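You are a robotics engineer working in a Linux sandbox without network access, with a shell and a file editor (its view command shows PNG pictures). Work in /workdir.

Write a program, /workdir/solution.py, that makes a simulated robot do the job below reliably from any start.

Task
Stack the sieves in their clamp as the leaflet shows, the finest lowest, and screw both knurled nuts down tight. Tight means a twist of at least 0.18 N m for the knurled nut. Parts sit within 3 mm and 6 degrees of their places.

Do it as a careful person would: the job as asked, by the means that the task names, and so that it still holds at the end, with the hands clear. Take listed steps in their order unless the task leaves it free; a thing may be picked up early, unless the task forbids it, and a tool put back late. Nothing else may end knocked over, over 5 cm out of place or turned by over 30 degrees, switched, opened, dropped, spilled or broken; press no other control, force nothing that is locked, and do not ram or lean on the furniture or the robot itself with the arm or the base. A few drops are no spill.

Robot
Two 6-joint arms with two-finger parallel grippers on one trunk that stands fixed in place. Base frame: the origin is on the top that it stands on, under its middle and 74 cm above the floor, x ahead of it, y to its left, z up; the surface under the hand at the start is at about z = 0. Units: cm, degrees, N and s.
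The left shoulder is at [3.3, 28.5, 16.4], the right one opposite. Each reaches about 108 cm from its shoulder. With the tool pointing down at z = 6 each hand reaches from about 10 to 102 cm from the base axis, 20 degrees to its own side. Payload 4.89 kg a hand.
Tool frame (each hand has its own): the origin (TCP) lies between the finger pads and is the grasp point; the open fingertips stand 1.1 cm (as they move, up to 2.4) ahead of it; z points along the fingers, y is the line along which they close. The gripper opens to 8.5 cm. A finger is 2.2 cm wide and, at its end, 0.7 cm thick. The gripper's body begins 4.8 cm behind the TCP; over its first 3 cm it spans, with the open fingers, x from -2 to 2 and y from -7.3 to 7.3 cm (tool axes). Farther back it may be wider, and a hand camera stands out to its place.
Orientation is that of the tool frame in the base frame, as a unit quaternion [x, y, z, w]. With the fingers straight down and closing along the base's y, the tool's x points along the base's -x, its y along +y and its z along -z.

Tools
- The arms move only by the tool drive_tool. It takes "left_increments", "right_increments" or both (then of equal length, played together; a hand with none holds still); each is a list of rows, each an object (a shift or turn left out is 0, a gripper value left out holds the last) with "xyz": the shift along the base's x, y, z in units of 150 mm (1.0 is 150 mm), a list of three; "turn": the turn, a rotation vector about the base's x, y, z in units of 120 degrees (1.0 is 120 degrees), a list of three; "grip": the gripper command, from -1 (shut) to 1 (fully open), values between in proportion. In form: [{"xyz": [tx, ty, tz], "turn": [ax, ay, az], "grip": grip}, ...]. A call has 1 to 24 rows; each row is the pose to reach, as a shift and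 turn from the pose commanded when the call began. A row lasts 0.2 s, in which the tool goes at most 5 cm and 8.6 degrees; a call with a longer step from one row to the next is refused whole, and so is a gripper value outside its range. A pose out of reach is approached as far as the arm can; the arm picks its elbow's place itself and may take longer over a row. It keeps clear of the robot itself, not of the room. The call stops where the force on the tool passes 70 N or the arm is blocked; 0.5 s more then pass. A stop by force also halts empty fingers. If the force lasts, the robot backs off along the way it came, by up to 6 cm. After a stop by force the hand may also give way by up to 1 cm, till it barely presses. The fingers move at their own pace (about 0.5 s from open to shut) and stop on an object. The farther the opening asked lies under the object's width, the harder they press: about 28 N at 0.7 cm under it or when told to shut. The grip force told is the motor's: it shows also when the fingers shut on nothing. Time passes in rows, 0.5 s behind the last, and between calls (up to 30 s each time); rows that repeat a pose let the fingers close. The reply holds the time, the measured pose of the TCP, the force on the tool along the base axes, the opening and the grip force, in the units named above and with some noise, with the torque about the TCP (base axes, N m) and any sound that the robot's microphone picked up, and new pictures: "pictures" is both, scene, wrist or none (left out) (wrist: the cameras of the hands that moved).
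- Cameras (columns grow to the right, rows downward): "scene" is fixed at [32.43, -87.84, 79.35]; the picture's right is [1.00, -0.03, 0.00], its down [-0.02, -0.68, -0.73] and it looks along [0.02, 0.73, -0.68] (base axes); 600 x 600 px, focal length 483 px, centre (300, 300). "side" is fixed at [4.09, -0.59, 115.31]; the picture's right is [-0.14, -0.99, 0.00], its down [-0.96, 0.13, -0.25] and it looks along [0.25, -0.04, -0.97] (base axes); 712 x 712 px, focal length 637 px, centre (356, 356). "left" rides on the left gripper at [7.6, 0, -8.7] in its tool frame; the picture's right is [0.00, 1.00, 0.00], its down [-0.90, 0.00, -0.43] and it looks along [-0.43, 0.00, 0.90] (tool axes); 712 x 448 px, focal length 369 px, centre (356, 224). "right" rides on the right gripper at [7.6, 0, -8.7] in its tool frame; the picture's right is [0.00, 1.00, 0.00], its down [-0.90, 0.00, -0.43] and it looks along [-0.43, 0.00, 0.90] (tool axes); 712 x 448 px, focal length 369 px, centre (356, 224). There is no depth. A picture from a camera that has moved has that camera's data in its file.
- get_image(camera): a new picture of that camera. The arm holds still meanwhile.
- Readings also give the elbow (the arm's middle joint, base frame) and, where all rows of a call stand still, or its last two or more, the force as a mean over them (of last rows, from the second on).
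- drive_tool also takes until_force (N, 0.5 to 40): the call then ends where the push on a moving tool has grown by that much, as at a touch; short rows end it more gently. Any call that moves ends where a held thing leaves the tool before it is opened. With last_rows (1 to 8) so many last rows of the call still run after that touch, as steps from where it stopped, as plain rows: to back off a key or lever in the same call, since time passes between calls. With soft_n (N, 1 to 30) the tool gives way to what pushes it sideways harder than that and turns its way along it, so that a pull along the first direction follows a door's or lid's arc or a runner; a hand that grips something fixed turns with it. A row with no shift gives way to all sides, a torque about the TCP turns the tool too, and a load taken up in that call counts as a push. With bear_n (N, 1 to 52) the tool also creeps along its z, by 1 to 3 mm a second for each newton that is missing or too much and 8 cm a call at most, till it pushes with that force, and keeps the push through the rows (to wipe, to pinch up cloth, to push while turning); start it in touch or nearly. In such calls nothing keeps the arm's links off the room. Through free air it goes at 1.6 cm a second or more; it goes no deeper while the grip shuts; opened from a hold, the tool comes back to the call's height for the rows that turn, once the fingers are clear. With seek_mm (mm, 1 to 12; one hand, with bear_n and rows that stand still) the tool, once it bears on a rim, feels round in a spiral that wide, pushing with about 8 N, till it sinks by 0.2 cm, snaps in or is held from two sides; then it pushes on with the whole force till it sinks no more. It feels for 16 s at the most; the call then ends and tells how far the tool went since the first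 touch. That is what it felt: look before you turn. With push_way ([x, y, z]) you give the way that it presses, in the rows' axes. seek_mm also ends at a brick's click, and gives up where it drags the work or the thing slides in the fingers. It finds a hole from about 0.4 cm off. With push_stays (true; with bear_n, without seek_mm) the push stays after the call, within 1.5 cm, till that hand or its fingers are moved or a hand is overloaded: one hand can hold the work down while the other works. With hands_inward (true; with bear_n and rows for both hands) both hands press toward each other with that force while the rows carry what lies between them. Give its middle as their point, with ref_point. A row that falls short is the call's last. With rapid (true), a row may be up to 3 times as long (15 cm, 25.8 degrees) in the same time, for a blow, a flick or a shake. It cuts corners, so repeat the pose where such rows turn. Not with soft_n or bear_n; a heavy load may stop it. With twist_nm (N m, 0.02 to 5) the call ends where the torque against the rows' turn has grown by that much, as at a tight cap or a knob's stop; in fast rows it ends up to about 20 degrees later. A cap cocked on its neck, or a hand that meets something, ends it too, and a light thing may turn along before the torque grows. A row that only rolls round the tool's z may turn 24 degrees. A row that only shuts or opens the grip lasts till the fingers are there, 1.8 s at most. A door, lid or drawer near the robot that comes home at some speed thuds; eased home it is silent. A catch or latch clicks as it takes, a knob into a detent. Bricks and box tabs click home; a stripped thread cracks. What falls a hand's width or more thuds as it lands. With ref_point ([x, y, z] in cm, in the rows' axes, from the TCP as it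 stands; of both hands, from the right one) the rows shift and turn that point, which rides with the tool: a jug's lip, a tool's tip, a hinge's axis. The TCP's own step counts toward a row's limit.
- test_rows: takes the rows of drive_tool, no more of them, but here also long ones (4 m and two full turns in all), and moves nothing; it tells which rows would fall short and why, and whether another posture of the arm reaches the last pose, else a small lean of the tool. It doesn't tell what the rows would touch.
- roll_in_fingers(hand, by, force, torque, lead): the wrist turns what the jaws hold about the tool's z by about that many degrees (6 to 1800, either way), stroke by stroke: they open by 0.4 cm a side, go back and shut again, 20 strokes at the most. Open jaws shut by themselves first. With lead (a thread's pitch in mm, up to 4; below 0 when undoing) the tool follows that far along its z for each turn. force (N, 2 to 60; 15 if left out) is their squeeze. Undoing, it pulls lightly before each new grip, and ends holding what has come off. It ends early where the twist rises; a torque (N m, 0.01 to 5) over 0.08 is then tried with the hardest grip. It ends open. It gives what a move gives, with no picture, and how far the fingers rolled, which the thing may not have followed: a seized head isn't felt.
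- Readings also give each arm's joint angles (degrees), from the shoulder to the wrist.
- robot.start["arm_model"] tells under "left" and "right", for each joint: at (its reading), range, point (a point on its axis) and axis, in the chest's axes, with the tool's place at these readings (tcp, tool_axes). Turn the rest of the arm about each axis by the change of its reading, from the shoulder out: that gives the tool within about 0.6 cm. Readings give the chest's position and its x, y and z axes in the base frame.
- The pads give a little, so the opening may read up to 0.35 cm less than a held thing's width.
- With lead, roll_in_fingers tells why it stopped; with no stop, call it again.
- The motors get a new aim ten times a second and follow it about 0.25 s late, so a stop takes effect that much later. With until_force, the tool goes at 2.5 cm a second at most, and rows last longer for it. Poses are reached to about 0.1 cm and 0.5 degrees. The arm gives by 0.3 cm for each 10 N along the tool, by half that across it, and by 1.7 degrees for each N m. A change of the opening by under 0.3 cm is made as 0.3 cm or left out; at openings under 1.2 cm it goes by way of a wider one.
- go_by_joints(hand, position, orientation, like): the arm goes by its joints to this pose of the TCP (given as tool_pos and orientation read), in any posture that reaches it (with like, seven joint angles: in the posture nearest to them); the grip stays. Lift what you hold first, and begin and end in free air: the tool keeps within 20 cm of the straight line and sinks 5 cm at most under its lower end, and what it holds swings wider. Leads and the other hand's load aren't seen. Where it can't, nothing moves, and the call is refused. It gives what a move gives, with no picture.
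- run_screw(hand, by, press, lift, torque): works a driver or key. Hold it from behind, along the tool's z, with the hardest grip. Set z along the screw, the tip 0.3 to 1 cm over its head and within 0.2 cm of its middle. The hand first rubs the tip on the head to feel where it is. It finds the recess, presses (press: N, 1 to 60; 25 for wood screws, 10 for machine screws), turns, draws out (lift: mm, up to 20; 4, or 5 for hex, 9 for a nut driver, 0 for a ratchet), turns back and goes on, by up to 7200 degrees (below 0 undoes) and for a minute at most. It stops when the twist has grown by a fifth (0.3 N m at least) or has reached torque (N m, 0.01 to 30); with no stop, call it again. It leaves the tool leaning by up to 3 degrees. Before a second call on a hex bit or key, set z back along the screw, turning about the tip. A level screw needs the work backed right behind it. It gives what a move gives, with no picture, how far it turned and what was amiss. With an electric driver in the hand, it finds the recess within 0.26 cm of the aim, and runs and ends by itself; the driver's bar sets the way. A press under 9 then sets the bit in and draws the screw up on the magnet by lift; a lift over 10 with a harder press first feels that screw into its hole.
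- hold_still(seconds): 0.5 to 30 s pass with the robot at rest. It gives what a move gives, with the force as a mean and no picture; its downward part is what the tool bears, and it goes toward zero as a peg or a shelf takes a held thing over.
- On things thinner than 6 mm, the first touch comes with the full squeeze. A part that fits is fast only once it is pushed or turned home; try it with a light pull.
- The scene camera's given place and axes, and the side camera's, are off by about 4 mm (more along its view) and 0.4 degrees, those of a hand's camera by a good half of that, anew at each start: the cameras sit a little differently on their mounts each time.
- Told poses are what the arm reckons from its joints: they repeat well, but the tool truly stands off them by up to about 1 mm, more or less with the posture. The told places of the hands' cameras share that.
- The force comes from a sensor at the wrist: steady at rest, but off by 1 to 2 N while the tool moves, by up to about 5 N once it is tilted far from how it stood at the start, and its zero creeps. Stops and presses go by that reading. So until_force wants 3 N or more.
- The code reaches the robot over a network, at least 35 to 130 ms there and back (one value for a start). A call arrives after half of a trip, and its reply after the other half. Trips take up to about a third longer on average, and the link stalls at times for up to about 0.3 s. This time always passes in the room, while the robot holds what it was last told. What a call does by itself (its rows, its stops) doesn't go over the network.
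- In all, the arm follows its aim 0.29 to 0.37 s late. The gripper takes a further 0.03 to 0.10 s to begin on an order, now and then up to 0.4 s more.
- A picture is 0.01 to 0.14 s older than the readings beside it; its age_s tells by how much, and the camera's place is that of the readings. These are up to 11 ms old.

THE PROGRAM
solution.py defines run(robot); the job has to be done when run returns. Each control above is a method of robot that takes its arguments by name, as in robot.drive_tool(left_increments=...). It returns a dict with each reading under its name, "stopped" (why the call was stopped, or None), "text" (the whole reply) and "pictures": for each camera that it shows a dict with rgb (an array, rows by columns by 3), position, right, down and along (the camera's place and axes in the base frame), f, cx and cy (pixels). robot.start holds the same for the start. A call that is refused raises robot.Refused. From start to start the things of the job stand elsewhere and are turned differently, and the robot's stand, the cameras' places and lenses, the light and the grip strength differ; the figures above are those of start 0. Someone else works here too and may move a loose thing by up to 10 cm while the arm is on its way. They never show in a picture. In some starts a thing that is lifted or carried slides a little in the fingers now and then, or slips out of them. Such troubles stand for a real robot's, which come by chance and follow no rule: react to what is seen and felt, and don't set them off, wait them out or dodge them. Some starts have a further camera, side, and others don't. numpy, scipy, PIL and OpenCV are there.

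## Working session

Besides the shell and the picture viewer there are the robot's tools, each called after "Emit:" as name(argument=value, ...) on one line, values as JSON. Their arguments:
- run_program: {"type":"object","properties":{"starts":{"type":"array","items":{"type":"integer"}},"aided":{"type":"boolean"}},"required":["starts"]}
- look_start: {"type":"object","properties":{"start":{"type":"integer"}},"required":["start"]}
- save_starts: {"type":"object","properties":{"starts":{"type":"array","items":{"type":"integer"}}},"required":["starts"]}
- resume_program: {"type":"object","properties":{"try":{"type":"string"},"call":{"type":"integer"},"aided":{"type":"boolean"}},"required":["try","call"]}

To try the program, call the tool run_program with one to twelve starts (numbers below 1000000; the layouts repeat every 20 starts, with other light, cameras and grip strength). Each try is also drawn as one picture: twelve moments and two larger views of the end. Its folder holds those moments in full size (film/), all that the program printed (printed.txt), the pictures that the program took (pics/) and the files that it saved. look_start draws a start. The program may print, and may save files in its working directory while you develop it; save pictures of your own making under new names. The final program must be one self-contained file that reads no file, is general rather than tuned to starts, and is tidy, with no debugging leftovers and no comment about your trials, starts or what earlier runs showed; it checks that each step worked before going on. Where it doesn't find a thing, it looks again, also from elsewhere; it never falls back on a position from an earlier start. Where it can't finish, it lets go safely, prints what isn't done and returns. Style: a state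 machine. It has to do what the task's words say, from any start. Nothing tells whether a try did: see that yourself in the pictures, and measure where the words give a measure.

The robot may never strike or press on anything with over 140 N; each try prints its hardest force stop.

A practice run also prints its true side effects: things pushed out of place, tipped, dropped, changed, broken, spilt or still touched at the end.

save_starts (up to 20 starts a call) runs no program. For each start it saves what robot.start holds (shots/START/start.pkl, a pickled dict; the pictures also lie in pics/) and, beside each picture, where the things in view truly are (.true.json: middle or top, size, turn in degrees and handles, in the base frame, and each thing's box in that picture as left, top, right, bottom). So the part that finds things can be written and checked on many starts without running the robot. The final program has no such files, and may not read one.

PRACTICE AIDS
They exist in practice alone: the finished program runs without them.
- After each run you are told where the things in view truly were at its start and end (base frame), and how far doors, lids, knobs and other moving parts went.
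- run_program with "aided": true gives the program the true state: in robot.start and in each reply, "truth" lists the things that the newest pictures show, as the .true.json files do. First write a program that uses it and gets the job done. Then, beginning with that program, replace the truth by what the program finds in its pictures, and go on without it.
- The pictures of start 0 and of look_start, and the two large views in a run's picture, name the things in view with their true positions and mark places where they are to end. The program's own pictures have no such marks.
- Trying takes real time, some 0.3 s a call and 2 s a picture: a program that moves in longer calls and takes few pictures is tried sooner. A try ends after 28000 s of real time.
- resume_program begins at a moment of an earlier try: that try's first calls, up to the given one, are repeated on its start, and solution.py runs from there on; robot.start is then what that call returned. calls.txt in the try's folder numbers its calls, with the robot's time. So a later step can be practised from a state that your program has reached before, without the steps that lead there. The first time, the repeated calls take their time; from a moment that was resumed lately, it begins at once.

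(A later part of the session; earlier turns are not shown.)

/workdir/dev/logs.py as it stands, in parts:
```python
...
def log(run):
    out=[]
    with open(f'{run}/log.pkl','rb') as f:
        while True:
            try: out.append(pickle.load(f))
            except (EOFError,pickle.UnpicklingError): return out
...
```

```bash
cd /workdir && cat src/c_see.py; cat dev/harness.py dev/env.py dev/edit.py build.sh
```

```text
# ---------------------------------------------------------------- pictures and outlines

ANY, DARK, VIVID, BRIGHT = range(4)  # what lies on the inner side of an edge
FAINT = 1.5  # grey levels a pixel; a weaker edge does not count


@dataclass(frozen=True)
class Camera:
    """A hand camera's place and axes in the tool frame, and the colour that the table has for it."""
    place: np.ndarray
    axes: np.ndarray
    table: np.ndarray
    matched: float = 0.0  # how well its picture of the fingers bore this out


NOMINAL = Camera(np.array([7.58, 0.0, -8.72]), Rotation.from_euler("zy", [90, -25.5], degrees=True).as_matrix(),
                 np.full(3, 150.0))


class View:
    """A hand camera's picture, placed by the tool's pose."""

    def __init__(self, picture, camera, tcp, tool, opening):
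        self.rgb = np.asarray(picture["rgb"], np.float32)
        self.f, self.centre = picture["f"], np.array([picture["cx"], picture["cy"]]) - 0.5
        self.camera, self.tcp, self.tool, self.opening = camera, tcp, tool, opening
        self.eye, self.axes = tcp + tool @ camera.place, tool @ camera.axes

    def project(self, points):
        seen = (points - self.eye) @ self.axes
        return self.centre + self.f * seen[..., :2] / np.maximum(seen[..., 2:], 0.5)

    def on_level(self, pixels, z):
        """Where the rays of these pixels meet a height."""
        rays = np.concatenate([(pixels - self.centre) / self.f, np.ones_like(pixels[..., :1])], -1) @ self.axes.T
        return self.eye + rays * (z - self.eye[2]) / np.minimum(rays[..., 2:], -0.05)

    @cached_property
    def open_to_view(self):
        """1 where the fingers hide nothing."""
        mask = np.zeros(self.rgb.shape[:2], np.float32)
        mask[3:-3, 3:-3] = 1
        y, z = self.opening / 2, tip_lead(self.opening)
        pad = [(1.2, y - 0.05, z + 0.1), (1.2, y + 0.85, z + 0.1), (1.2, y - 0.05, z - 3.9), (1.2, y + 1.7, z - 3.9)]
        links = [(1.5, y, z - 3.3), (1.5, y + 1.8, z - 3.0), (1.6, y + 4.2, z - 4.5), (1.6, y, z - 6), (1.6, y + 4.2, z - 6)]
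        for corners, side in itertools.product((pad, links), (1, -1)):
            box = np.array([(sx * x, side * y, z) for x, y, z in corners for sx in (1, -1)])
            hull = cv2.convexHull(self.project(self.tcp + box @ self.tool.T).astype(np.float32))
            cv2.fillConvexPoly(mask, np.round(hull).astype(np.int32), 0)
        return mask

    def table_colour(self):
        """The commonest bright colour in the part of the table that the robot works on."""
        rows, columns = np.mgrid[4:self.rgb.shape[0]:6, 4:self.rgb.shape[1]:6]
        spots = self.on_level(np.stack([columns, rows], -1).astype(float), 0)
        inside = (self.open_to_view[rows, columns] > 0) & (abs(spots[..., 0] - 28) < 18) & (abs(spots[..., 1]) < 58)
        colours = self.rgb[rows, columns][inside] + 1
        warmth = colours[:, 0] / colours[:, 2]
        return np.median(colours[(warmth >= np.quantile(warmth, 0.4)) & (warmth <= np.quantile(warmth, 0.8))], 0)

    @cached_property
    def balanced(self):
        """The picture in units of the table's colour."""
        image = cv2.GaussianBlur(self.rgb, (0, 0), 0.7) / self.camera.table.astype(np.float32)
        coarse = image[::6, ::6].reshape(-1, 3)
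        table = coarse[(np.ptp(coarse, axis=1) < 0.06 * coarse.mean(1)) & (coarse.mean(1) > 0.5)]
        return image / np.float32(np.median(table) if len(table) > 200 else 1)

    @cached_property
    def chroma(self):
        """Two colour coordinates; the table's are zero."""
        r, g, b = cv2.split(self.balanced)
        return np.dstack([r - g, (r + g - 2 * b) / 3**0.5])

    @cached_property
    def tint(self):
        """The chroma in a form that shade does not change."""
        return self.chroma / (self.balanced.sum(-1, keepdims=True) + 0.15)

    def hiding(self, *bodies):
        """The view's mask with the convex hulls of further sets of points blanked."""
        mask = self.open_to_view.copy()
        for points in bodies:
            hull = cv2.convexHull(np.clip(self.project(points), -9999, 9999).astype(np.float32))
            cv2.fillConvexPoly(mask, np.round(hull).astype(np.int32), 0)
        return mask

    @cached_property
    def slopes(self):
        """Gradients by column and by row of brightness, vividness and the two tints."""
        layers = np.dstack([150 * self.balanced.mean(-1), 160 * norm(self.chroma), 250 * self.tint])
        return [cv2.Sobel(layers, cv2.CV_32F, *order, scale=1 / 8) for order in ((1, 0), (0, 1))]

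    def edge_strength(self, pixels, normals, inside):
        """How strong an edge of the given kind is at each pixel, across its outward normal."""
        across = sum(sample(slope, pixels) * normals[..., i, None] for i, slope in enumerate(self.slopes))
        either = norm(across[..., [0, 2, 3]])
        return np.maximum(np.choose(inside, [either, across[..., 0], -across[..., 1], -across[..., 0]]), 0)


def sample(image, pixels):
    flat = pixels.reshape(-1, 1, 2).astype(np.float32)
    values = np.concatenate([cv2.remap(image, flat[i:i + 30000], None, cv2.INTER_LINEAR) for i in range(0, len(flat), 30000)])
    return values.reshape(pixels.shape[:-1] + image.shape[2:])


def edges(points, tangents, inside):
    """Edge points as rows of place, direction (anticlockwise round what they bound) and kind."""
    points = np.asarray(points, float).reshape(-1, 3)
    return np.column_stack([points, np.broadcast_to(tangents, points.shape), np.full(len(points), inside)])


def line(a, b, count, inside=ANY):
    return edges(np.linspace(a, b, count), np.subtract(b, a) / norm(np.subtract(b, a)), inside)


def arc(radius, z, eye=None, near=True, inside=ANY, centre=(0, 0), count=48, hollow=False):
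    """A level circle; given the eye, only its part that faces the eye, or only the rest."""
    angles = np.arange(count) * 360 / count
    points = at_height(centre, z) + radius * unit(angles)
    keep = np.ones(count, bool) if eye is None else (dot(eye - points, unit(angles)) > 0) == near
    return edges(points, unit(angles + (-90 if hollow else 90)), inside)[keep]


def flanks(radius, low, high, eye, count, inside=ANY, centre=(0, 0)):
    """The two straight sides of an upright cylinder."""
    towards = (eye - at_height(centre, 0))[:2]
    if norm(towards) < 1.3 * radius:
        return np.zeros((0, 7))
    half = np.degrees(np.arccos(radius / norm(towards)))
    left, right = (at_height(centre, 0) + radius * unit(bearing(towards) + s * half) for s in (1, -1))
    return np.vstack([line(left + low * UP, left + high * UP, count, inside),
                      line(right + high * UP, right + low * UP, count, inside)])


def can(radius, low, high, eye, inside=ANY, centre=(0, 0), count=48):
    """The silhouette of an upright cylinder."""
    return np.vstack([arc(radius, high, eye, False, inside, centre, count), arc(radius, low, eye, True, inside, centre, count)])


def rectangle(half, z, count):
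    corners = [np.array([sx * half[0], sy * half[1], z]) for sx, sy in ((1, 1), (-1, 1), (-1, -1), (1, -1))]
    return np.vstack([line(a + 0.06 * (b - a), b + 0.06 * (a - b), max(4, int(count * norm(b - a) / 4 / sum(half))))
                      for a, b in zip(corners, corners[1:] + corners[:1])])


@dataclass
class Fit:
    """Where a body stands, and the share of its outline that was in view and that was found there."""
    origin: np.ndarray
    axes: np.ndarray
    in_view: float = 0.0
    found: float = 0.0

    @property
    def angle(self):
        return bearing(self.axes[:, 0])

    @property
    def lean(self):
        return np.degrees(np.arccos(min(self.axes[2, 2], 1.0)))


def level_axes(angle):
    return np.stack([unit(angle), unit(angle + 90.0), UP], -1)


def leaned(axes, about_x, about_y):
    return axes @ Rotation.from_rotvec([about_x, about_y, 0], degrees=True).as_matrix()


def projected(view, outline, origin, axes):
    points = origin[..., None, :] + outline[:, :3] @ np.swapaxes(axes, -1, -2)
    pixels = view.project(points)
    along = view.project(points + 0.02 * outline[:, 3:6] @ np.swapaxes(axes, -1, -2)) - pixels
    along /= norm(along)[..., None] + 1e-9
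    return points, pixels, np.stack([-along[..., 1], along[..., 0]], -1)


def best_shift(view, shape, origin, axes, shifts, turns=(0.0,), mask=None):
    """The shift and level turn at which an outline lies best on the picture's edges."""
    outline = shape((view.eye - origin) @ axes)
    mask = view.open_to_view if mask is None else mask
    best = (-1.0, origin, axes)
    for turn, batch in itertools.product(turns, np.array_split(shifts, len(shifts) // 300 + 1)):
        turned = level_axes(turn) @ axes
        _, pixels, normals = projected(view, outline, origin + batch, turned)
        strength = view.edge_strength(pixels, normals, outline[:, 6].astype(int))
        shown = sample(mask, pixels)
        score = (shown * strength / (strength + 6)).sum(1) / (shown.sum(1) + 0.25 * len(outline))
        if score.max() > best[0]:
            best = (score.max(), origin + batch[score.argmax()], turned)
    return best[1:]


def refine(view, shape, origin, axes, spread, reaches=(4, 3, 2, 1.5), mask=None):
    """Fit an outline to the picture's edges; spread holds how far each shift and turn (body axes) is in doubt."""
    mask = view.open_to_view if mask is None else mask
    scale = np.array(spread, float) * [1, 1, 1, *[np.pi / 180] * 3]
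    moved = np.zeros(6)
    for reach in reaches:
        outline = shape((view.eye - origin) @ axes)
        points, pixels, normals = projected(view, outline, origin, axes)
        steps = np.arange(-reach - 1, reach + 1.01, 0.25)
        profile = view.edge_strength(pixels[:, None] + steps[:, None] * normals[:, None], normals[:, None],
                                     outline[:, 6:].astype(int))
        profile = cv2.GaussianBlur(profile.astype(np.float32), (9, 1), 1.8, borderType=cv2.BORDER_REPLICATE)
        peaks = (profile[:, 1:-1] >= profile[:, :-2]) & (profile[:, 1:-1] > profile[:, 2:])
        rated = peaks * np.sqrt(profile[:, 1:-1]) * np.exp(-0.5 * (steps[1:-1] / reach) ** 2)
        offset, strength = steps[1:-1][rated.argmax(1)], (peaks * profile[:, 1:-1])[np.arange(len(rated)), rated.argmax(1)]
        shown = sample(mask, pixels) > 0.99
        motions = [np.broadcast_to(a, points.shape) for a in axes.T] + [np.cross(a, points - origin) for a in axes.T]
        jacobian = np.stack([dot(view.project(points + 1e-3 * m) - pixels, normals) * 1e3 for m in motions], 1) * scale
        step = np.zeros(6)
        for _ in range(5):
            weight = shown * strength / (strength + 4) / (1 + ((offset - jacobian @ step) / (0.35 * reach)) ** 2) ** 2
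            step = np.linalg.solve(jacobian.T * weight @ jacobian + np.eye(6), jacobian.T @ (weight * offset) - moved)
        moved += step
        origin = origin + axes @ (step * scale)[:3]
        axes = axes @ Rotation.from_rotvec((step * scale)[3:]).as_matrix()
    on_edge = (abs(offset - jacobian @ step) < 0.6 + 0.02 * view.f / norm(view.eye - origin)) & (strength > FAINT)
    return Fit(origin, axes, shown.mean(), (shown & on_edge).sum() / max(shown.sum(), 1))


def fit_place(view, outline, guess, reach, step, reaches, mask):
    """Fit a round outline whose height is known."""
    start = best_shift(view, outline, guess, np.eye(3), grid(reach, step), mask=mask)
    return refine(view, outline, *start, (0.2, 0.2, 0, 0, 0, 0), reaches, mask)


def fit_height(view, outline, guess, axes):
    """Fit an outline that can only have gone down or a little up."""
    start = best_shift(view, outline, guess, axes, np.arange(-1.0, 0.6, 0.04)[:, None] * UP)
    return refine(view, outline, *start, (0.03, 0.03, 0.3, 0, 0, 0), (2, 1.5))


FINGER_EDGES = (  # of the open finger on the picture's left, in the tool frame
    ((-1.07, -4.27, -2.4), (-1.07, -4.27, 0.2), 14, DARK), ((-0.57, -4.245, 1.0), (0.63, -4.245, 1.0), 10, DARK),
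    ((1.13, -4.36, 0.7), (1.13, -4.84, 0.71), 8, DARK), ((0.73, -5.61, -1.19), (0.73, -5.62, -2.19), 10, DARK),
    ((1.38, -5.53, -3.67), (1.38, -5.98, -3.83), 8, DARK), ((1.13, -4.42, -2.5), (1.13, -4.42, 0.4), 12, ANY),
    ((1.13, -4.9, -2.67), (1.13, -4.55, -2.69), 6, ANY))


def fingers_outline(eye):
    """Both open fingers, measured from the camera's nominal place."""
    place, flip = NOMINAL.place, np.array([1, -1, 1])
    return np.vstack([line(a - place, b - place, count, inside) for a, b, count, inside in FINGER_EDGES]
                     + [line(b * flip - place, a * flip - place, count, inside) for a, b, count, inside in FINGER_EDGES])


def fitted_camera(picture, table):
    """The camera's mount as the open fingers in its picture show it."""
    view = View(picture, NOMINAL, np.zeros(3), np.eye(3), OPEN)
    frame = np.pad(np.ones(np.array(view.rgb.shape[:2]) - 6, np.float32), 3)
    shifts = grid(0.8, 0.1)[:, None] + np.arange(-0.6, 0.7, 0.2)[:, None] * UP
    origin, axes = best_shift(view, fingers_outline, NOMINAL.place, np.eye(3), shifts.reshape(-1, 3), mask=frame)
    fit = refine(view, fingers_outline, origin, axes, (0.5, 0.5, 0.5, 0.25, 0.25, 0.25), (5, 3, 2, 1.5), frame)
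    return Camera(NOMINAL.place + (NOMINAL.place - fit.origin) @ fit.axes, fit.axes.T @ NOMINAL.axes, table, fit.found)


def grid(reach, step):
    """Level shifts up to a reach, the shortest first."""
    line_up = np.arange(-round(reach / step), round(reach / step) + 1) * step
    shifts = np.array([(x, y, 0.0) for x in line_up for y in line_up])
    return shifts[np.argsort(norm(shifts), kind="stable")][:(norm(shifts) <= reach + step / 2).sum()]


def sieve_outline(eye):
    return np.vstack([can(CUP.radius, SPIGOT, CUP.height, eye, VIVID, count=72),
                      arc(BORE, CUP.height, 9 * eye, True, VIVID, count=72, hollow=True)])


def sieve_rim_outline(eye):
    """What shows of a sieve in the stack."""
    return np.vstack([arc(CUP.radius, CUP.height, eye, False, VIVID, count=72),
                      flanks(CUP.radius, SPIGOT + 0.2, CUP.height - 0.2, eye, 8, VIVID),
                      arc(BORE, CUP.height, 9 * eye, True, VIVID, count=96, hollow=True)])


def pan_outline(eye):
    """Only the rim, as the wall mirrors the table; from afar the rim is one bright line."""
    return np.vstack([arc(CUP.radius, CUP.height, count=60),
                      arc(BORE, CUP.height, inside=DARK if norm(eye) > 28 else ANY, count=60)])


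def pan_rim_outline(eye):
    """What shows of the pan in the ring: its silhouette and the gleam on its near edge."""
    return np.vstack([can(CUP.radius, SPIGOT, CUP.height, eye, count=60), arc(2.71, CUP.height, 0.6 * eye, True, DARK, count=60)])


def lid_outline(eye):
    return np.vstack([can(CUP.radius, SPIGOT, LID_TOP, eye), can(KNOB, LID_TOP, SHAPES["lid"].height, eye, DARK)])


def washer_outline(eye):
    shape = SHAPES["washer"]
    return np.vstack([can(shape.radius, 0.1, shape.height, eye, DARK), arc(HOLE, shape.height, eye * 99, count=16)])


def nut_outline(eye):
    shape = SHAPES["nut"]
    return np.vstack([can(shape.radius, COLLAR, shape.height, eye, VIVID), arc(HOLE - 0.03, shape.height, count=16)])


def bar_outline(eye):
    """The top face; a hole counts for more, the more squarely it is seen."""
    shape = SHAPES["bar"]
    holes = [arc(HOLE + 0.02, shape.height, centre=(x, 0), count=int(40 * (eye[2] / norm(eye - (x, 0, 0))) ** 2) + 4) for x in (SPAN, -SPAN)]
    return np.vstack([rectangle((BAR_HALF, shape.radius), shape.height, 70), *holes])


OUTLINES = {**{name: sieve_outline for name in SIEVES}, "pan": pan_outline, "lid": lid_outline,
            "washer": washer_outline, "nut": nut_outline, "bar": bar_outline}


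def ring_outline(eye):
    return np.vstack([can(RING, BASE_TOP, RING_TOP, eye, DARK, count=72),
                      arc(BORE, RING_TOP, eye, True, DARK, hollow=True), arc(BORE, BASE_TOP, eye, False, DARK, hollow=True)])


def stud_outline(eye, x):
    return np.vstack([arc(STUD, STUD_TOP - 0.1, eye, False, centre=(x, 0), count=24),
                      flanks(STUD, SHOULDER + 0.3, STUD_TOP - 0.2, eye, 10, centre=(x, 0))])


def tip_outline(eye):
    """The end face of a stud, darker than the thread under it."""
    return np.vstack([arc(STUD + 0.015, 0, eye, True, DARK, count=28), arc(STUD + 0.015, 0, eye, False, count=20)])


def clamp_outline(eye, stack_top=0.0, barred=False):
    """The clamp without what the stack and the bar hide of it."""
    parts = [ring_outline(eye), rectangle(BASE_HALF, BASE_TOP, 90)]
    for x in (SPAN, -SPAN):
        parts += [flanks(POST, BASE_TOP + 1, SHOULDER - 0.3, eye, 14, centre=(x, 0))] + [stud_outline(eye, x)] * (not barred)
    outline, bar = np.vstack(parts), SHAPES["bar"]
    screens = FAR_AWAY + [prism((0, 0), stack_top, CUP.radius, bottom=RING_TOP)] * (stack_top > RING_TOP)
    screens += [prism((0, 0), SHOULDER + bar.height, half=(BAR_HALF, bar.radius), bottom=SHOULDER)] * barred
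    sight = np.linspace(outline[:, :3], eye, 60, axis=1)[:, 1:]
    outline = outline[prism_gap(np.pad(sight, ((0, 0), (0, 0), (0, 1))), screens) > 0.05]
    return np.vstack([outline] + [rectangle((BAR_HALF, bar.radius), SHOULDER + bar.height, 70)] * barred)




# ================= development harness (not part of the final program)
import pickle as _pickle, time as _time, traceback as _tb
np.set_printoptions(precision=2,suppress=True,linewidth=200)
_R=[None]
class _Recorder:
    def __init__(s, robot, limit):
        s._r=robot; s._t0=_time.time(); s._limit=limit; s._hard=0; s._t=0
        s.Refused=robot.Refused; s.start=robot.start; s._n=0
        s._f=open('log.pkl','wb'); s._dump('start',{},robot.start); s._g=open('trace.txt','w'); s._s=open('states.pkl','wb')
    def _dump(s,name,k,r):
        if isinstance(r,dict):
            r=dict(r); r['pictures']={c:{a:b for a,b in p.items() if a!='rgb'} for c,p in (r.get('pictures') or {}).items()}
        _pickle.dump((s._n,name,k,r,_time.time()-s._t0),s._f); s._f.flush()
    def note(s,*a):
        print(f'[{s._n} {s._t:.0f}s]',*a,file=s._g,flush=True)
    def __getattr__(s,name):
        f=getattr(s._r,name)
        def call(**k):
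            if _time.time()-s._t0>s._limit or s._hard>5: raise SystemExit('guard')
            s._n+=1
            try: r=f(**k)
            except s._r.Refused as e:
                s._dump(name,k,'REFUSED '+str(e)); s.note('REFUSED',e); raise
            s._dump(name,k,r); s._t=r.get('time_s',s._t)
            if 'until_force' in k: s._stop=r.get('stopped')
            if r.get('stopped') and 'as much as was asked' not in r['stopped']: s.note('   stop:',r['stopped'][:90])
            if name=='test_rows' and 'short' in r['text']: s.note('   test:',r['text'][:150])
            if r.get('stopped') and 'limit' in r['stopped']: s._hard+=1
            return r
        return call
def _plain(o):
    if isinstance(o,Arm): return dict(side=o.side,load=_plain(o.load),camera=_plain(o.camera))
    if isinstance(o,(list,tuple)): return [_plain(x) for x in o]
    if isinstance(o,(Part,Hold,Move,Fit,Scene,Camera)): return {k:_plain(v) for k,v in vars(o).items()}
    return o
def _trace(name):
    f=getattr(Job,name)
    def g(self):
        R=_R[0]; m=self.move
        R.note(name.upper(),(self.scene.to_do() or ['-'])[0], '' if m is None or name not in('grasp',) else f'{m.arm.side} pick {m.pick} place {m.place} {m.heading} part {m.part.origin} {m.part.angle}')
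        _pickle.dump((R._n,name,_plain(self.scene),_plain(m),{k:_plain(a) for k,a in self.arms.items()}),R._s); R._s.flush()
        try: return f(self)
        except Setback as e: R.note('SETBACK',e); raise
    setattr(Job,name,g)
if _QUICK:
    def _noscrew(self):
        self.move.arm.let_go(); self.move.taken=False; self.scene.placed.append(('nut',self.move.place)); self.move.arm.rise(CLEAR); return self.approach
    Job.screw=_noscrew
for _n in _STATES:
    if hasattr(Job,_n): _trace(_n)
def _spy(cls,name,show):
    f=getattr(cls,name,None)
    if f is None: return
    def g(self,*a,**k):
        r=f(self,*a,**k)
        try: _R[0].note('   '+name,show(self,r,*a))
        except Exception as e: _R[0].note('   '+name,'spy failed',e)
        return r
    setattr(cls,name,g)
def _f(f): return None if f is None else f'{f.origin} a{f.angle:.1f} lean{f.lean:.1f} v{f.in_view:.2f} f{f.found:.2f}'
_spy(Scene,'refit_clamp',lambda s,r,*a:f'{r:.2f} {_f(s.clamp)}')
_spy(Scene,'stud_tip',lambda s,r,v,x,*a:f'{x} {None if r is None else r-s.seat("bar",x,STUD_TOP)}')
_spy(Scene,'rim',lambda s,r,*a:f'{(r-s.seat("pan",0,r[2]))[:2]}')
_spy(Scene,'part_at_seat',lambda s,r,v,k,x:None if r is None else f'{k} {r.origin-s.seat(k,x)} lean{r.lean:.1f} f{r.found:.2f}')
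_spy(Scene,'take_stock',lambda s,r,*a:f'missing {s.missing()} '+' '.join(f'{p.kind}:{p.merit:.2f}' for p in s.loose))
_spy(Hold,'measure',lambda s,r,v:f'{s.offset} tilt {s.tilt:.1f} a {s.angle}')
_spy(Job,'sink',lambda s,r,aim,*a:f'{s.move.part.kind} {r-SEATS[s.move.part.kind]:.2f} aim {aim[0][:2]} {aim[1]:.2f} stop {bool(_R[0]._stop)}')
_fh=fit_height
def fit_height(v,o,g,a):
    r=_fh(v,o,g,a)
    if o is nut_outline: _R[0].note('   nut z %.2f f%.2f'%(r.origin[2],r.found))
    return r
_fc=fitted_camera
def fitted_camera(*a):
    r=_fc(*a); _R[0].note('   camera',r.place,'%.2f'%r.matched); return r
_run=run
def run(robot):
    rec=_R[0]=_Recorder(robot,_LIMIT)
    try: _run(rec)
    except SystemExit as e: print('EXIT',e)
    except Exception: print(_tb.format_exc()[-900:])
    import resource; print('%d MB'%(resource.getrusage(resource.RUSAGE_SELF).ru_maxrss/1024),end=' ')
    print('real %d s, sim %d s, %d calls'%(_time.time()-rec._t0,rec._t,rec._n))
import sys,os,glob,time; sys.path[:0]=['/workdir','/workdir/dev']
from logs import *; from mont import mont; from truth import truth,start
for _f in sorted(glob.glob('/workdir/src/*.py')): exec(compile(open(_f).read(),_f,'exec'))
np.set_printoptions(precision=2,suppress=True,linewidth=170)
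def mkview(c,p,r,mount=None):
    return View(p,mount or NOMINAL,np.array(r[c+'_tool_pos']),Rotation.from_quat(r[c+'_orientation']).as_matrix(),r[c+'_grip_width'])
def key(n):
    if n=='sieve clamp': return 'clamp'
    for k in SHAPES:
        if k in n.split(): return k
def draw(view,items,box=None,zoom=3):
    im=view.rgb.astype(np.uint8); x0,y0,x1,y1=box or (0,0,712,448); x0=max(0,int(x0));y0=max(0,int(y0))
    im=cv2.resize(im[y0:int(y1),x0:int(x1)],None,fx=zoom,fy=zoom,interpolation=cv2.INTER_CUBIC)
    for shape,f in items:
        o=shape((view.eye-f.origin)@f.axes); _,px,n=projected(view,o,f.origin,f.axes)
        for q,k in zip(px,o[:,6]): cv2.circle(im,tuple(np.round((q+0.5-[x0,y0])*zoom-0.5).astype(int).tolist()),1,[(255,0,0),(0,255,255),(255,0,255),(0,255,0)][int(k)],-1)
    return im
DATA=sorted(glob.glob('/workdir/runs/00[78]_*'))
def dataset():
    """per run: list of (n,side,view,truth things)"""
    for run in DATA:
        S=list(shots(run)); M={}
        for c in('left','right'):
            n,cc,p,r=[x for x in S if x[1]==c and x[3][c+'_tool_pos'][0]<40 and x[0]>0][0]; M[c]=fitted_camera(p,mkview(c,p,r).table_colour())
        yield run,[(n,c,mkview(c,p,r,M[c]),r['truth']) for n,c,p,r in S if n>0]
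def origin_of(t): return at_height(t['centre'],t['foot_top_z'][0])


def states(run):
    out=[]
    with open(f'{run}/states.pkl','rb') as f:
        while True:
            try: out.append(pickle.load(f))
            except (EOFError,pickle.UnpicklingError): return out
def _part(d): return Part(**{k:v for k,v in d.items() if k in Part.__dataclass_fields__})
def restore(run,n,name=None):
    """the job as it stood at the last state that began at or before call n"""
    S=[s for s in states(run) if s[0]<=n and name in (None,s[1])][-1]; L={x[0]:x[3] for x in log(run)}
    class R: start=[L[i] for i in range(S[0]+1) if isinstance(L[i],dict) and 'time_s' in L[i]][-1]
    job=Job(R); sc=job.scene
    for k,v in S[2].items(): setattr(sc,k,v)
    sc.clamp=Fit(**sc.clamp) if sc.clamp else None; sc.loose=[_part(d) for d in sc.loose]; sc.placed=[tuple(p) for p in sc.placed]
    for side,d in S[4].items():
        a=job.arms[side]; a.camera=Camera(**d['camera'])
        if d['load']: a.load=Hold(**{**d['load'],'part':_part(d['load']['part'])})
    if S[3]:
        m=dict(S[3]); m['arm']=job.arms[m['arm']['side']]; m['part']=m['arm'].load.part if m['arm'].load else next((p for p in sc.loose if norm(p.origin-m['part']['origin'])<1e-6),_part(m['part'])); job.move=Move(**m)
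    return job
def view_at(run,n,job=None):
    (k,c,p,r),=list(shots(run,[n]))[:1]
    job=job or restore(run,n)
    return mkview(c,p,r,job.arms[c].camera)
def true_scene(s):
    T=truth(s); sc=Scene(); cl=[t for t in T if t['name']=='sieve clamp'][0]
    sc.clamp=Fit(at_height(cl['centre'],0),level_axes(float(cl['yaw'])))
    sc.loose=[Part(key(t['name']),at_height(t['centre'],0),float(t['yaw']) if key(t['name'])=='bar' else t['yaw']-90. if key(t['name']) in SIEVES else None,1.0) for t in T if key(t['name']) not in (None,'clamp')]
    lf=[t for t in T if t['name']=='leaflet'][0]; a=lf['yaw']+90.; foot=at_height(lf['centre'],0)-unit(a)*LEAFLET_DEPTH/2
    steps=(0,1.2,2.4,4,6,9,12,15.3)
    sc.leaflet=[prism(foot+unit(a)*(p+LEAFLET_DEPTH)/2,0.8+1.73*q,0,((LEAFLET_DEPTH-p)/2,LEAFLET_HALF+0.7),a) for p,q in zip(steps,steps[1:])]
    return sc
def sub(path, old, new):
    s=open(path).read(); assert s.count(old)==1,(path,old[:60],s.count(old)); open(path,'w').write(s.replace(old,new))
def between(path, a, b, new):
    s=open(path).read(); i=s.index(a); j=s.index(b,i) if b else len(s); open(path,'w').write(s[:i]+new+s[j:])
A,B,C,D,E,F,G,H=[f'/workdir/src/{n}.py' for n in 'a_head b_kin c_see d_find e_arm f_scene g_plan h_job'.split()]
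#!/bin/bash
# build.sh [dev [limit]]
cd /workdir
cat src/*.py > solution.py
if [ "$1" = dev ]; then
printf "\n_LIMIT=${2:-2400}\n_QUICK=${3:-0}\n_STATES='wake survey search approach grasp set_aside carry stack fit_bar fit_on_stud screw release inspect recover revisit regrasp finish give_up'.split()\n" >> solution.py
cat dev/harness.py >> solution.py
fi
python -c "import ast;ast.parse(open('/workdir/solution.py').read())"
```

```bash
cd /workdir && for r in runs/014_*; do echo == $r; grep -E "sink|SETBACK|part_at_seat|rim " $r/trace.txt | awk '{printf "%s %s %s %s | ", $3,$4,$5,($3=="sink"?"":$6" "$7)}' | cut -c1-3500; echo; done
```

```text
== runs/014_start40
rim [0.01 0.02]   | sink pan 0.49  | sink pan 0.59  | sink pan 0.64  | sink pan 0.51  | sink pan 0.58  | sink pan 0.63  | sink pan 0.50  | sink pan 0.63  | sink pan 0.53  | sink pan 0.65  | sink pan 0.66  | sink pan 0.66  | sink pan 0.62  | sink pan 0.65  | sink pan 0.63  | sink pan 0.66  | sink pan 0.65  | sink pan 0.64  | sink pan 0.63  | sink pan 0.63  | sink pan 0.63  | sink pan 0.53  | SETBACK the pan does not | rim [0.04 0.06]   | sink pan 0.42  | sink pan 0.43  | sink pan 0.30  | sink pan 0.28  | sink pan 0.30  | sink pan 0.29  | sink pan 0.55  | sink pan 0.59  | sink pan 0.57  | sink pan 0.67  | sink pan 0.62  | sink pan 0.70  | sink pan 0.64  | sink pan 0.71  | sink pan 0.71  | sink pan 0.67  | sink pan 0.70  | sink pan 0.59  | sink pan 0.69  | sink pan 0.64  | sink pan 0.65  | sink pan 0.42  | SETBACK the pan does not | rim [0.04 0.07]   | sink pan 0.46  | sink pan 0.09  | part_at_seat pan [-0.08 0.06 0.03] | rim [-0.05 -0.08]   | sink purple 0.07  | part_at_seat purple [ 0.04 -0.1 | rim [ 0.02 -0.01]  | sink blue 0.03  | part_at_seat blue [ 0.09 -0.09 | rim [ 0.02 -0.07]  | sink teal 0.04  | part_at_seat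 teal [ 0.05 -0.08 | rim [0.02 0.02]   | sink green 0.06  | part_at_seat green [ 0.05 -0.05 | rim [-0.02 -0.07]   | sink yellow -0.03  | part_at_seat yellow [-0.03 -0.02 -0.01] | rim [-0.03 -0.02]   | sink orange 0.06  | part_at_seat orange [ 0.01 -0.03 | rim [-0.04 -0.1 ]  | sink red -0.01  | part_at_seat red [-0.06 -0.1 -0.03] | rim [-0.08 -0. ]  | sink lid -0.01  | part_at_seat lid [-0.09 -0.03 -0.06] | sink bar 2.87  | sink bar 0.01  | part_at_seat bar [ 0.12 -0.06 | sink washer 1.29  | sink washer 0.02  | part_at_seat washer [-0.09 -0.02 0.05] | sink washer 1.30  | sink washer 0.03  | part_at_seat washer [-0.02 0.08 0. | sink nut 0.79  | part_at_seat nut [-0.02 -0.07 -0.04] | sink nut 0.80  | part_at_seat nut [-0. -0.03 0. | 

== runs/014_start41
rim [0.06 0.1 ]  | sink pan 0.42  | sink pan 0.49  | sink pan 0.62  | sink pan 0.42  | sink pan 0.61  | sink pan 0.62  | sink pan 0.51  | sink pan 0.60  | sink pan 0.63  | sink pan 0.65  | sink pan 0.61  | sink pan 0.60  | sink pan 0.59  | sink pan 0.62  | sink pan 0.64  | sink pan 0.62  | sink pan 0.57  | sink pan 0.64  | sink pan 0.63  | sink pan 0.60  | sink pan 0.60  | sink pan 0.44  | SETBACK the pan does not | rim [0.03 0.08]   | sink pan 0.44  | sink pan 0.47  | sink pan 0.60  | sink pan 0.49  | sink pan 0.56  | sink pan 0.59  | sink pan 0.55  | sink pan 0.58  | sink pan 0.49  | sink pan 0.63  | sink pan 0.62  | sink pan 0.63  | sink pan 0.60  | sink pan 0.62  | sink pan 0.61  | sink pan 0.59  | sink pan 0.58  | sink pan 0.62  | sink pan 0.61  | sink pan 0.60  | sink pan 0.62  | sink pan 0.41  | SETBACK the pan does not | rim [-0.06 -0.11]   | sink pan 0.48  | sink pan 0.49  | sink pan 0.48  | sink pan 0.52  | sink pan 0.55  | sink pan 0.48  | sink pan 0.56  | sink pan 0.55  | sink pan 0.61  | sink pan 0.55  | sink pan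 0.56  | sink pan 0.68  | sink pan 0.59  | sink pan 0.59  | sink pan 0.58  | sink pan 0.62  | sink pan 0.59  | sink pan 0.61  | sink pan 0.61  | sink pan 0.60  | sink pan 0.60  | sink pan 0.48  | SETBACK the pan does not | rim [-0.1 -0.08]   | sink pan 0.07  | part_at_seat pan [-0.1 -0.12 0.01] | rim [-0.09 -0.06]   | sink purple 0.08  | part_at_seat purple [-0.07 -0.05 0.03] | rim [0.05 0.12]   | sink blue -0.06  | part_at_seat blue [ 0.07 0.02 | rim [-0.05 -0.09]   | sink teal 0.02  | part_at_seat teal [ 0.05 -0.04 | rim [0.14 0.1 ]  | sink green -0.00  | part_at_seat green [ 0.18 0.02 | rim [-0. -0.]   | sink yellow 0.06  | part_at_seat yellow [0.11 0.01 0. | rim [0.15 0.13]   | sink orange -0.07  | part_at_seat orange [ 0.22 0. | rim [ 0.07 -0.08]  | sink red -0.01  | part_at_seat red [ 0.12 -0.1 | rim [0. 0.]   | sink lid -0.06  | part_at_seat lid [ 0.01 -0.08 | sink bar 2.84  | sink bar -0.02  | part_at_seat bar [ 0.03 -0.04 | sink washer 1.29  | sink washer -0.04  | part_at_seat washer [ 0.03 0. | sink washer 1.35  | sink washer 0.00  | part_at_seat washer [-0.1 -0.03 0.01] | sink nut 0.76  | part_at_seat nut [-0.05 -0.14 -0.06] | sink nut 0.77  | part_at_seat nut [-0.01 -0.05 -0.06] | 

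== runs/014_start48
rim [0.04 0.11]   | sink pan 0.47  | sink pan 0.50  | sink pan 0.46  | sink pan 0.52  | sink pan 0.83  | sink pan 0.50  | sink pan 0.61  | sink pan 0.51  | sink pan 0.50  | sink pan 0.55  | sink pan 0.57  | sink pan 0.63  | sink pan 0.62  | sink pan 0.54  | sink pan 0.61  | sink pan 0.55  | sink pan 0.61  | sink pan 0.61  | sink pan 0.65  | sink pan 0.62  | sink pan 0.62  | sink pan 0.45  | SETBACK the pan does not | rim [-0.1 0.08]   | sink pan 0.38  | sink pan 0.32  | sink pan 0.55  | sink pan 0.47  | sink pan 0.60  | sink pan 0.59  | sink pan 0.49  | sink pan 0.58  | sink pan 0.60  | sink pan 0.62  | sink pan 0.60  | sink pan 0.59  | sink pan 0.58  | sink pan 0.60  | sink pan 1.73  | sink pan 0.73  | sink pan 0.52  | sink pan 0.60  | sink pan 0.63  | sink pan 1.33  | sink pan 1.33  | sink pan 0.43  | SETBACK the pan does not | rim [-0.06 0.15]   | sink pan 0.40  | sink pan 1.72  | sink pan 0.72  | sink pan 0.58  | sink pan 0.87  | sink pan 0.72  | sink pan 0.33  | sink pan 1.29  | sink pan 1.23  | sink pan 0.76  | sink pan 1.11  | sink pan 0.87  | sink pan 1.37  | sink pan 0.78  | sink pan 0.84  | sink pan 0.75  | sink pan 0.78  | sink pan 1.33  | sink pan 1.26  | sink pan 1.36  | sink pan 1.31  | sink pan 0.56  | SETBACK the pan does not | rim [-0.08 0.08]   | sink pan 0.51  | sink pan 0.41  | sink pan 0.58  | sink pan 0.48  | sink pan 0.51  | sink pan 0.56  | sink pan 0.50  | sink pan 0.59  | sink pan 0.60  | sink pan 0.61  | sink pan 0.60  | sink pan 0.63  | sink pan 0.60  | sink pan 0.61  | sink pan 0.54  | sink pan 0.64  | sink pan 0.58  | sink pan 0.59  | sink pan 0.62  | sink pan 0.62  | sink pan 0.60  | sink pan 0.45  | SETBACK the pan does not | rim [-0.01 0.1 ]  | sink pan 0.00  | part_at_seat pan [-0.08 0.12 0.07] | rim [0.05 0.02]   | sink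 purple 0.15  | part_at_seat purple [ 0.12 -0.01 | rim [ 0.08 -0. ] | sink blue 0.02  | part_at_seat blue [0.12 0.03 0.02] | rim [0.1 0.1]   | sink teal 0.04  | part_at_seat teal [ 0.2 -0.03 | rim [-0. 0.]   | sink green -0.01  | part_at_seat green [ 0.06 -0.03 | SETBACK the right arm was | 

== runs/014_start49
rim [0.01 0.06]   | sink pan 0.40  | sink pan 0.53  | sink pan 0.61  | sink pan 0.08  | part_at_seat pan [-0.04 0.14 0.04] | rim [ 0.01 -0.01]  | sink purple -0.01  | part_at_seat purple [-0. 0. 0.06] | rim [0.02 0.13]   | sink blue 0.05  | part_at_seat blue [ 0.03 0.11 | rim [-0.02 0.05]   | sink teal 0.01  | part_at_seat teal [ 0.07 0.06 | rim [0.01 0.1 ]  | sink green 0.02  | part_at_seat green [ 0.07 0.13 | rim [0.05 0.08]   | sink yellow 0.04  | part_at_seat yellow [ 0.11 0.14 | rim [0.06 0.18]   | sink orange 0.00  | part_at_seat orange [ 0.11 0.07 | rim [0.07 0.06]   | sink red 0.02  | part_at_seat red [ 0.1 0.11 | rim [0.1 0.21]   | sink lid -0.01  | part_at_seat lid [ 0.1 0.18 | sink bar 3.40  | sink bar 3.48  | sink bar 2.87  | sink bar 0.01  | part_at_seat bar [ 0.02 -0.09 | sink washer 1.39  | sink washer 0.03  | part_at_seat washer [-0.03 -0.07 0.01] | sink washer 1.41  | sink washer 0.03  | part_at_seat washer [-0.01 -0.02 -0.02] | sink nut 0.78  | part_at_seat nut [-0.03 -0.08 -0.04] | sink nut 0.76  | part_at_seat nut [-0.08 -0.04 -0.01] | 

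== runs/014_start51
rim [0.05 0.03]   | sink pan 0.57  | sink pan 0.31  | sink pan 0.37  | sink pan 0.42  | sink pan 0.36  | sink pan 0.39  | sink pan 1.43  | sink pan 1.77  | sink pan 0.81  | sink pan 1.87  | sink pan 1.87  | sink pan 1.50  | sink pan 1.30  | sink pan 1.37  | sink pan 1.27  | sink pan 1.31  | sink pan 1.20  | sink pan 1.25  | sink pan 1.27  | sink pan 1.28  | sink pan 1.27  | sink pan 1.22  | SETBACK the pan does not | rim [0.03 0.04]   | sink pan 0.52  | sink pan 0.27  | sink pan 0.72  | sink pan 0.38  | sink pan 0.40  | sink pan 0.41  | sink pan 0.30  | sink pan 0.21  | part_at_seat pan [-0.01 0.05 0.07] | rim [ 0.05 -0.09]  | sink purple 0.04  | part_at_seat purple [ 0.06 -0.06 | rim [0.06 0.11]   | sink blue 0.05  | part_at_seat blue [ 0.1 0.07 | SETBACK the right arm was | rim [ 0.05 -0.02]  | sink teal 0.03  | part_at_seat teal [0.09 0.05 0. | rim [0.12 0.08]   | sink green -0.03  | part_at_seat green [ 0.2 0.01 | rim [0.13 0.03]   | sink yellow -0.01  | part_at_seat yellow [ 0.11 0.1 | rim [0.12 0.08]   | sink orange 0.00  | part_at_seat orange [ 0.18 0.05 | rim [0.1 0.03]   | sink red -0.01  | part_at_seat red [ 0.15 0.01 | rim [0.16 0.04]   | sink lid -0.03  | part_at_seat lid [ 0.11 -0. | sink bar 2.96  | sink bar 0.04  | part_at_seat bar [0.07 0.03 0.03] | sink washer 1.31  | sink washer -0.05  | part_at_seat washer [-0.01 -0.03 0.02] | sink washer 1.29  | sink washer -0.02  | part_at_seat washer [-0.13 0.09 0.01] | sink nut 0.77  | SETBACK the nut does not | part_at_seat nut [-0.08 -0.19 -0.06] | part_at_seat nut [-0.12 -0.2 -0.06] | sink nut 0.69  | part_at_seat nut [-0.08 -0.02 -0.03] | 

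== runs/014_start53
rim [0.03 0.08]   | sink pan 0.36  | sink pan 0.41  | sink pan 0.57  | sink pan 0.55  | sink pan 0.57  | sink pan 0.57  | sink pan 1.68  | sink pan 1.66  | sink pan 1.40  | sink pan 1.28  | sink pan 1.68  | sink pan 1.41  | sink pan 2.12  | sink pan 0.85  | sink pan 1.64  | sink pan 1.65  | sink pan 1.39  | sink pan 1.25  | sink pan 1.28  | sink pan 1.30  | sink pan 1.31  | sink pan 1.19  | SETBACK the pan does not | rim [-0.03 -0.01]   | sink pan 0.44  | sink pan 0.50  | sink pan 0.51  | sink pan 0.08  | part_at_seat pan [-0.07 0.08 -0. | rim [0.06 0.13]   | sink purple 0.03  | part_at_seat purple [0.03 0.1 0.07] | rim [-0. -0.04]   | sink blue -0.03  | part_at_seat blue [ 0.03 -0.05 | rim [ 0.11 -0.04]  | sink teal 0.15  | part_at_seat teal [0.1 0.02 0.05] | rim [-0. 0.09]   | sink green 0.04  | part_at_seat green [ 0.03 0.05 | rim [0.1 0.09]   | sink yellow 0.02  | part_at_seat yellow [0.1 0.16 0.06] | rim [0.02 0.19]   | sink orange -0.02  | part_at_seat orange [ 0.1 0.18 | rim [ 0. -0.]  | sink red 0.01  | part_at_seat red [ 0.06 0.01 | rim [0.06 0.07]   | sink lid -0.02  | part_at_seat lid [ 0.05 0.06 | sink bar 3.35  | sink bar 3.56  | sink bar 3.32  | sink bar 2.87  | sink bar 1.11  | sink bar 0.83  | sink bar 0.11  | part_at_seat bar [-0.12 0.07 0.12] | sink washer 1.32  | sink washer 0.04  | part_at_seat washer [0.07 0.1 0.03] | sink washer 1.35  | sink washer 0.04  | part_at_seat washer [-0.05 0.03 0.05] | sink nut 0.83  | part_at_seat nut [ 0.15 0.06 | sink nut 0.70  | part_at_seat nut [-0.1 0.13 -0.08] | 
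```

```bash
cd /workdir && cat dev/logs.py dev/mont.py truth.py; ls dev runs; df -h . | tail -1; nproc; free -g
```

```text
import pickle,os,glob,numpy as np
from PIL import Image
from scipy.spatial.transform import Rotation as Rot
def log(run):
    out=[]
    with open(f'{run}/log.pkl','rb') as f:
        while True:
            try: out.append(pickle.load(f))
            except (EOFError,pickle.UnpicklingError): return out
def shots(run,only=None):
    """(n, side, picture with rgb, reply) for each hand picture"""
    files={c:sorted(glob.glob(f'{run}/pics/*_{c}.png'),key=lambda f:int(os.path.basename(f).split('_')[0])) for c in('left','right')}
    idx={'left':0,'right':0}
    for n,name,k,r,t in log(run):
        if isinstance(r,dict):
            for c,p in r['pictures'].items():
                if c in idx:
                    idx[c]+=1
                    if only is not None and n not in only: continue
                    p=dict(p); p['rgb']=np.array(Image.open(files[c][idx[c]-1]).convert('RGB')); yield n,c,p,r
import sys,pickle,numpy as np,cv2
from PIL import Image
def load(f):
    if f.endswith('.pkl'):
        d=pickle.load(open(f,'rb')); return (d['pic'] if 'pic' in d else d)['rgb']
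    return np.array(Image.open(f).convert('RGB'))
def mont(ims,cols,out,labels=None,scale=1):
    H=max(i.shape[0] for i in ims);W=max(i.shape[1] for i in ims)
    rows=-(-len(ims)//cols); M=np.zeros((rows*H,cols*W,3),np.uint8)
    for k,i in enumerate(ims):
        i=np.ascontiguousarray(i)
        if labels: cv2.putText(i,labels[k],(4,16),0,0.55,(255,0,0),2)
        M[k//cols*H:k//cols*H+i.shape[0],k%cols*W:k%cols*W+i.shape[1]]=i
    if scale!=1: M=cv2.resize(M,None,fx=scale,fy=scale,interpolation=cv2.INTER_AREA if scale<1 else cv2.INTER_CUBIC)
    Image.fromarray(M).save(out)
if __name__=='__main__':
    cols=int(sys.argv[1]); sc=float(sys.argv[2]); fs=sys.argv[3:]
    mont([load(f).copy() for f in fs],cols,'/workdir/pics/m.png',[f.split('/')[-1][:-4] for f in fs],sc)
import json,glob,pickle
def truth(s):
    T={}
    for f in glob.glob(f'/workdir/shots/{s}/pics/*.true.json'):
        for t in json.load(open(f))['things']:
            T[(t['name'],tuple(t['centre']))]=t
    return list(T.values())
def start(s): return pickle.load(open(f'/workdir/shots/{s}/start.pkl','rb'))
dev:
base.py
e1.py
e2.py
e3.py
e4.py
e5.py
e6.py
edit.py
env.py
fake.py
geo.py
harness.py
logs.py
mont.py
names.py
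t_bar.py
t_cam.py
t_col.py
t_dim.py
t_dim2.py
t_events.py
t_far.py
t_far2.py
t_far3.py
t_find.py
t_fing.py
t_fit.py
t_hold.py
t_hold2.py
t_hold3.py
t_kin.py
t_lab.py
t_pan.py
t_pitch.py
t_plan.py
t_rim.py
t_rim2.py
t_scr.py
t_self.py
t_self2.py
t_slide.py
t_stud.py
t_stud2.py
t_stud3.py
t_stud4.py
t_surv.py

runs:
003_start14
004_start0
005_start0
006_start12
007_start1
007_start2
007_start3
007_start8
008_start24
008_start25
008_start26
008_start27
008_start30
008_start31
008_start35
008_start57
009_start0
009_start2
009_start3
009_start4
010_start0
010_start2
011_start40
011_start41
011_start42
011_start45
011_start46
011_start47
011_start48
011_start49
011_start50
011_start51
011_start52
011_start53
012_start42
013_start0
013_start2
013_start3
013_start5
013_start8
013_start9
014_start40
014_start41
014_start48
014_start49
014_start51
014_start53
/dev/vda        252G  3.2G   78G   4% /
2
               total        used        free      shared  buff/cache   available
Mem:               3           0           3           0           0           3
Swap:              0           0           0
```

```bash
cd /workdir && cat > dev/t_probe.py <<'E'
from env import *
run=sys.argv[1]; lo,hi=int(sys.argv[2]),int(sys.argv[3])
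for n,name,k,r,t in log(run):
    if lo<=n<=hi and isinstance(r,dict) and name=='drive_tool':
        side='left' if 'left_increments' in k else 'right'
        if 'until_force' in k or r['pictures']:
            print(n,side,'uf' if 'until_force' in k else '  ',np.array(r[side+'_tool_pos']),np.array(r[side+'_wrist_force']),np.array(r[side+'_moment']),r[side+'_grip_width'],(r['stopped'] or '')[:30])
E
cd dev; grep -n "STACK pan" -A12 ../runs/014_start41/trace.txt | head -40; python t_probe.py ../runs/014_start41 30 75
```

```text
13:[26 42s] STACK pan 
14-[27 45s]    measure [ 0.01 -0.01  2.97] tilt 0.3 a None
15-[27 45s]    rim [0.06 0.1 ]
16-[30 50s]    measure [ 0.01 -0.    2.97] tilt 0.3 a None
17-[30 50s]    sink pan 0.42 aim [26.62  0.64] -51.76 stop True
18-[33 55s]    measure [ 0.01 -0.    2.97] tilt 0.3 a None
19-[33 55s]    sink pan 0.49 aim [26.44  0.64] -51.76 stop True
20-[36 60s]    measure [ 0.02 -0.01  2.97] tilt 0.3 a None
21-[36 60s]    sink pan 0.62 aim [26.62  0.46] -51.76 stop True
22-[39 64s]    measure [ 0.02 -0.    2.97] tilt 0.3 a None
23-[39 64s]    sink pan 0.42 aim [26.62  0.82] -51.76 stop True
24-[42 69s]    measure [ 0.02 -0.    2.97] tilt 0.3 a None
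25-[42 69s]    sink pan 0.61 aim [26.8   0.64] -51.76 stop True
--
69:[109 176s] STACK pan 
70-[110 179s]    measure [-0.07 -0.01  3.02] tilt -0.4 a None
71-[110 179s]    rim [0.03 0.08]
72-[113 184s]    measure [-0.06  0.    3.02] tilt -0.4 a None
73-[113 184s]    sink pan 0.44 aim [26.6   0.63] -51.48 stop True
74-[116 189s]    measure [-0.05  0.01  3.02] tilt -0.4 a None
75-[116 189s]    sink pan 0.47 aim [26.42  0.63] -51.48 stop True
76-[119 194s]    measure [-0.05  0.01  3.02] tilt -0.4 a None
77-[119 194s]    sink pan 0.60 aim [26.6   0.45] -51.48 stop True
78-[122 199s]    measure [-0.04  0.02  3.02] tilt -0.4 a None
79-[122 199s]    sink pan 0.49 aim [26.6   0.81] -51.48 stop True
80-[125 203s]    measure [-0.04  0.03  3.02] tilt -0.4 a None
81-[125 203s]    sink pan 0.56 aim [26.78  0.63] -51.48 stop True
--
125:[194 317s] STACK pan 
126-[195 320s]    measure [-0.05  0.    2.94] tilt -0.1 a None
127-[195 320s]    rim [-0.06 -0.11]
128-[198 325s]    measure [-0.06  0.    2.94] tilt -0.1 a None
129-[198 325s]    sink pan 0.48 aim [26.7   0.56] 33.53 stop True
130-[201 330s]    measure [-0.06 -0.    2.94] tilt -0.1 a None
131-[201 330s]    sink pan 0.49 aim [26.52  0.56] 33.53 stop True
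132-[204 334s]    measure [-0.06 -0.01  2.94] tilt -0.1 a None
133-[204 334s]    sink pan 0.48 aim [26.7   0.38] 33.53 stop True
134-[207 339s]    measure [-0.06 -0.    2.94] tilt -0.1 a None
135-[207 339s]    sink pan 0.52 aim [26.7   0.74] 33.53 stop True
136-[210 344s]    measure [-0.05  0.    2.94] tilt -0.1 a None
30 left    [26.6   0.7   5.27] [-0.9  0.3  0.2] [ 0.01 -0.08  0.01] 5.61 
32 left uf [26.51  0.63  5.33] [0.9 0.1 0.4] [0.1  0.   0.03] 5.61 stopped in row 9 (left hand): 
33 left    [26.51  0.63  5.34] [0.4 0.4 0.4] [ 0.06 -0.04  0.01] 5.61 
35 left uf [26.57  0.46  5.47] [-0.5  0.   0.6] [ 0.   -0.1   0.02] 5.61 stopped in row 7 (left hand): 
36 left    [26.56  0.46  5.47] [-0.4 -0.3  0.3] [ 0.02 -0.09  0.02] 5.61 
38 left uf [26.61  0.77  5.28] [-0.3 -0.9  0.2] [0.   0.   0.01] 5.61 stopped in row 9 (left hand): 
39 left    [26.61  0.78  5.28] [-0.3 -0.8  0.3] [-0.03  0.    0.02] 5.61 
41 left uf [26.84  0.61  5.46] [-0.6 -0.2  0.4] [ 0.01 -0.05  0.02] 5.61 stopped in row 8 (left hand): 
42 left    [26.84  0.61  5.46] [-0.5 -0.2  0.4] [ 0.   -0.07  0.02] 5.61 
44 left uf [26.43  0.46  5.48] [-0.5  0.1  0.6] [ 0.   -0.09  0.02] 5.61 stopped in row 7 (left hand): 
45 left    [26.43  0.46  5.48] [-0.2  0.   0.4] [ 0.01 -0.03  0.02] 5.61 
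47 left uf [26.5   0.82  5.36] [ 0.5 -0.9 -0.1] [ 0.   -0.05  0.02] 5.61 stopped in row 8 (left hand): 
48 left    [26.49  0.82  5.37] [ 0.5 -0.5 -0.1] [-0.02 -0.01  0.02] 5.61 
50 left uf [26.75  0.46  5.46] [-0.4  0.3  0.5] [-0.01 -0.08  0.03] 5.61 stopped in row 7 (left hand): 
51 left    [26.74  0.46  5.46] [-0.5  0.3 -0.1] [-0.02 -0.1   0.02] 5.61 
53 left uf [26.87  0.81  5.48] [-0.6 -0.1  0.8] [-0.02 -0.09  0.03] 5.61 stopped in row 7 (left hand): 
54 left    [26.89  0.81  5.49] [0.  0.1 0.8] [ 0.01 -0.04  0.03] 5.61 
56 left uf [26.2   0.59  5.49] [ 0.  -0.4  0.3] [ 0.06 -0.01  0.04] 5.61 stopped in row 7 (left hand): 
57 left    [26.23  0.69  5.5 ] [ 0.2 -0.5  0.1] [ 0.01 -0.02  0.02] 5.61 
59 left uf [26.68  0.18  5.47] [ 0.  -0.1  0.4] [-0.01 -0.02  0.03] 5.61 stopped in row 7 (left hand): 
60 left    [26.68  0.18  5.47] [-0.1 -0.1  0.3] [-0.01 -0.03  0.03] 5.61 
62 left uf [26.65  0.88  5.41] [-0.2 -0.9  0.1] [ 0.01 -0.01  0.02] 5.61 stopped in row 8 (left hand): 
63 left    [26.66  0.92  5.44] [-0.7 -3.1  0.8] [ 0.05 -0.01  0.02] 5.61 
65 left uf [26.95  0.63  5.45] [-0.1 -0.1  0.1] [ 0.02 -0.02  0.04] 5.61 stopped in row 7 (left hand): 
66 left    [26.95  0.63  5.45] [-0.3 -0.3  0.4] [ 0.02 -0.03  0.04] 5.61 
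68 left uf [26.29  0.42  5.48] [0.  0.  0.8] [ 0.03 -0.01  0.02] 5.61 stopped in row 7 (left hand): 
69 left    [26.29  0.42  5.48] [0.2 0.  0.6] [0.04 0.02 0.02] 5.61 
71 left uf [26.22  0.73  5.5 ] [ 0.  -0.1  0.3] [-0.01 -0.01  0.02] 5.61 stopped in row 7 (left hand): 
72 left    [26.22  0.74  5.5 ] [-0.1 -0.1  0.2] [-0.03  0.    0.03] 5.61 
74 left uf [26.43  0.24  5.49] [0.  0.6 0.7] [-0.1   0.    0.02] 5.61 stopped in row 7 (left hand): 
75 left    [26.43  0.24  5.49] [-0.3  0.6  0.6] [-0.09 -0.06  0.01] 5.61 
```

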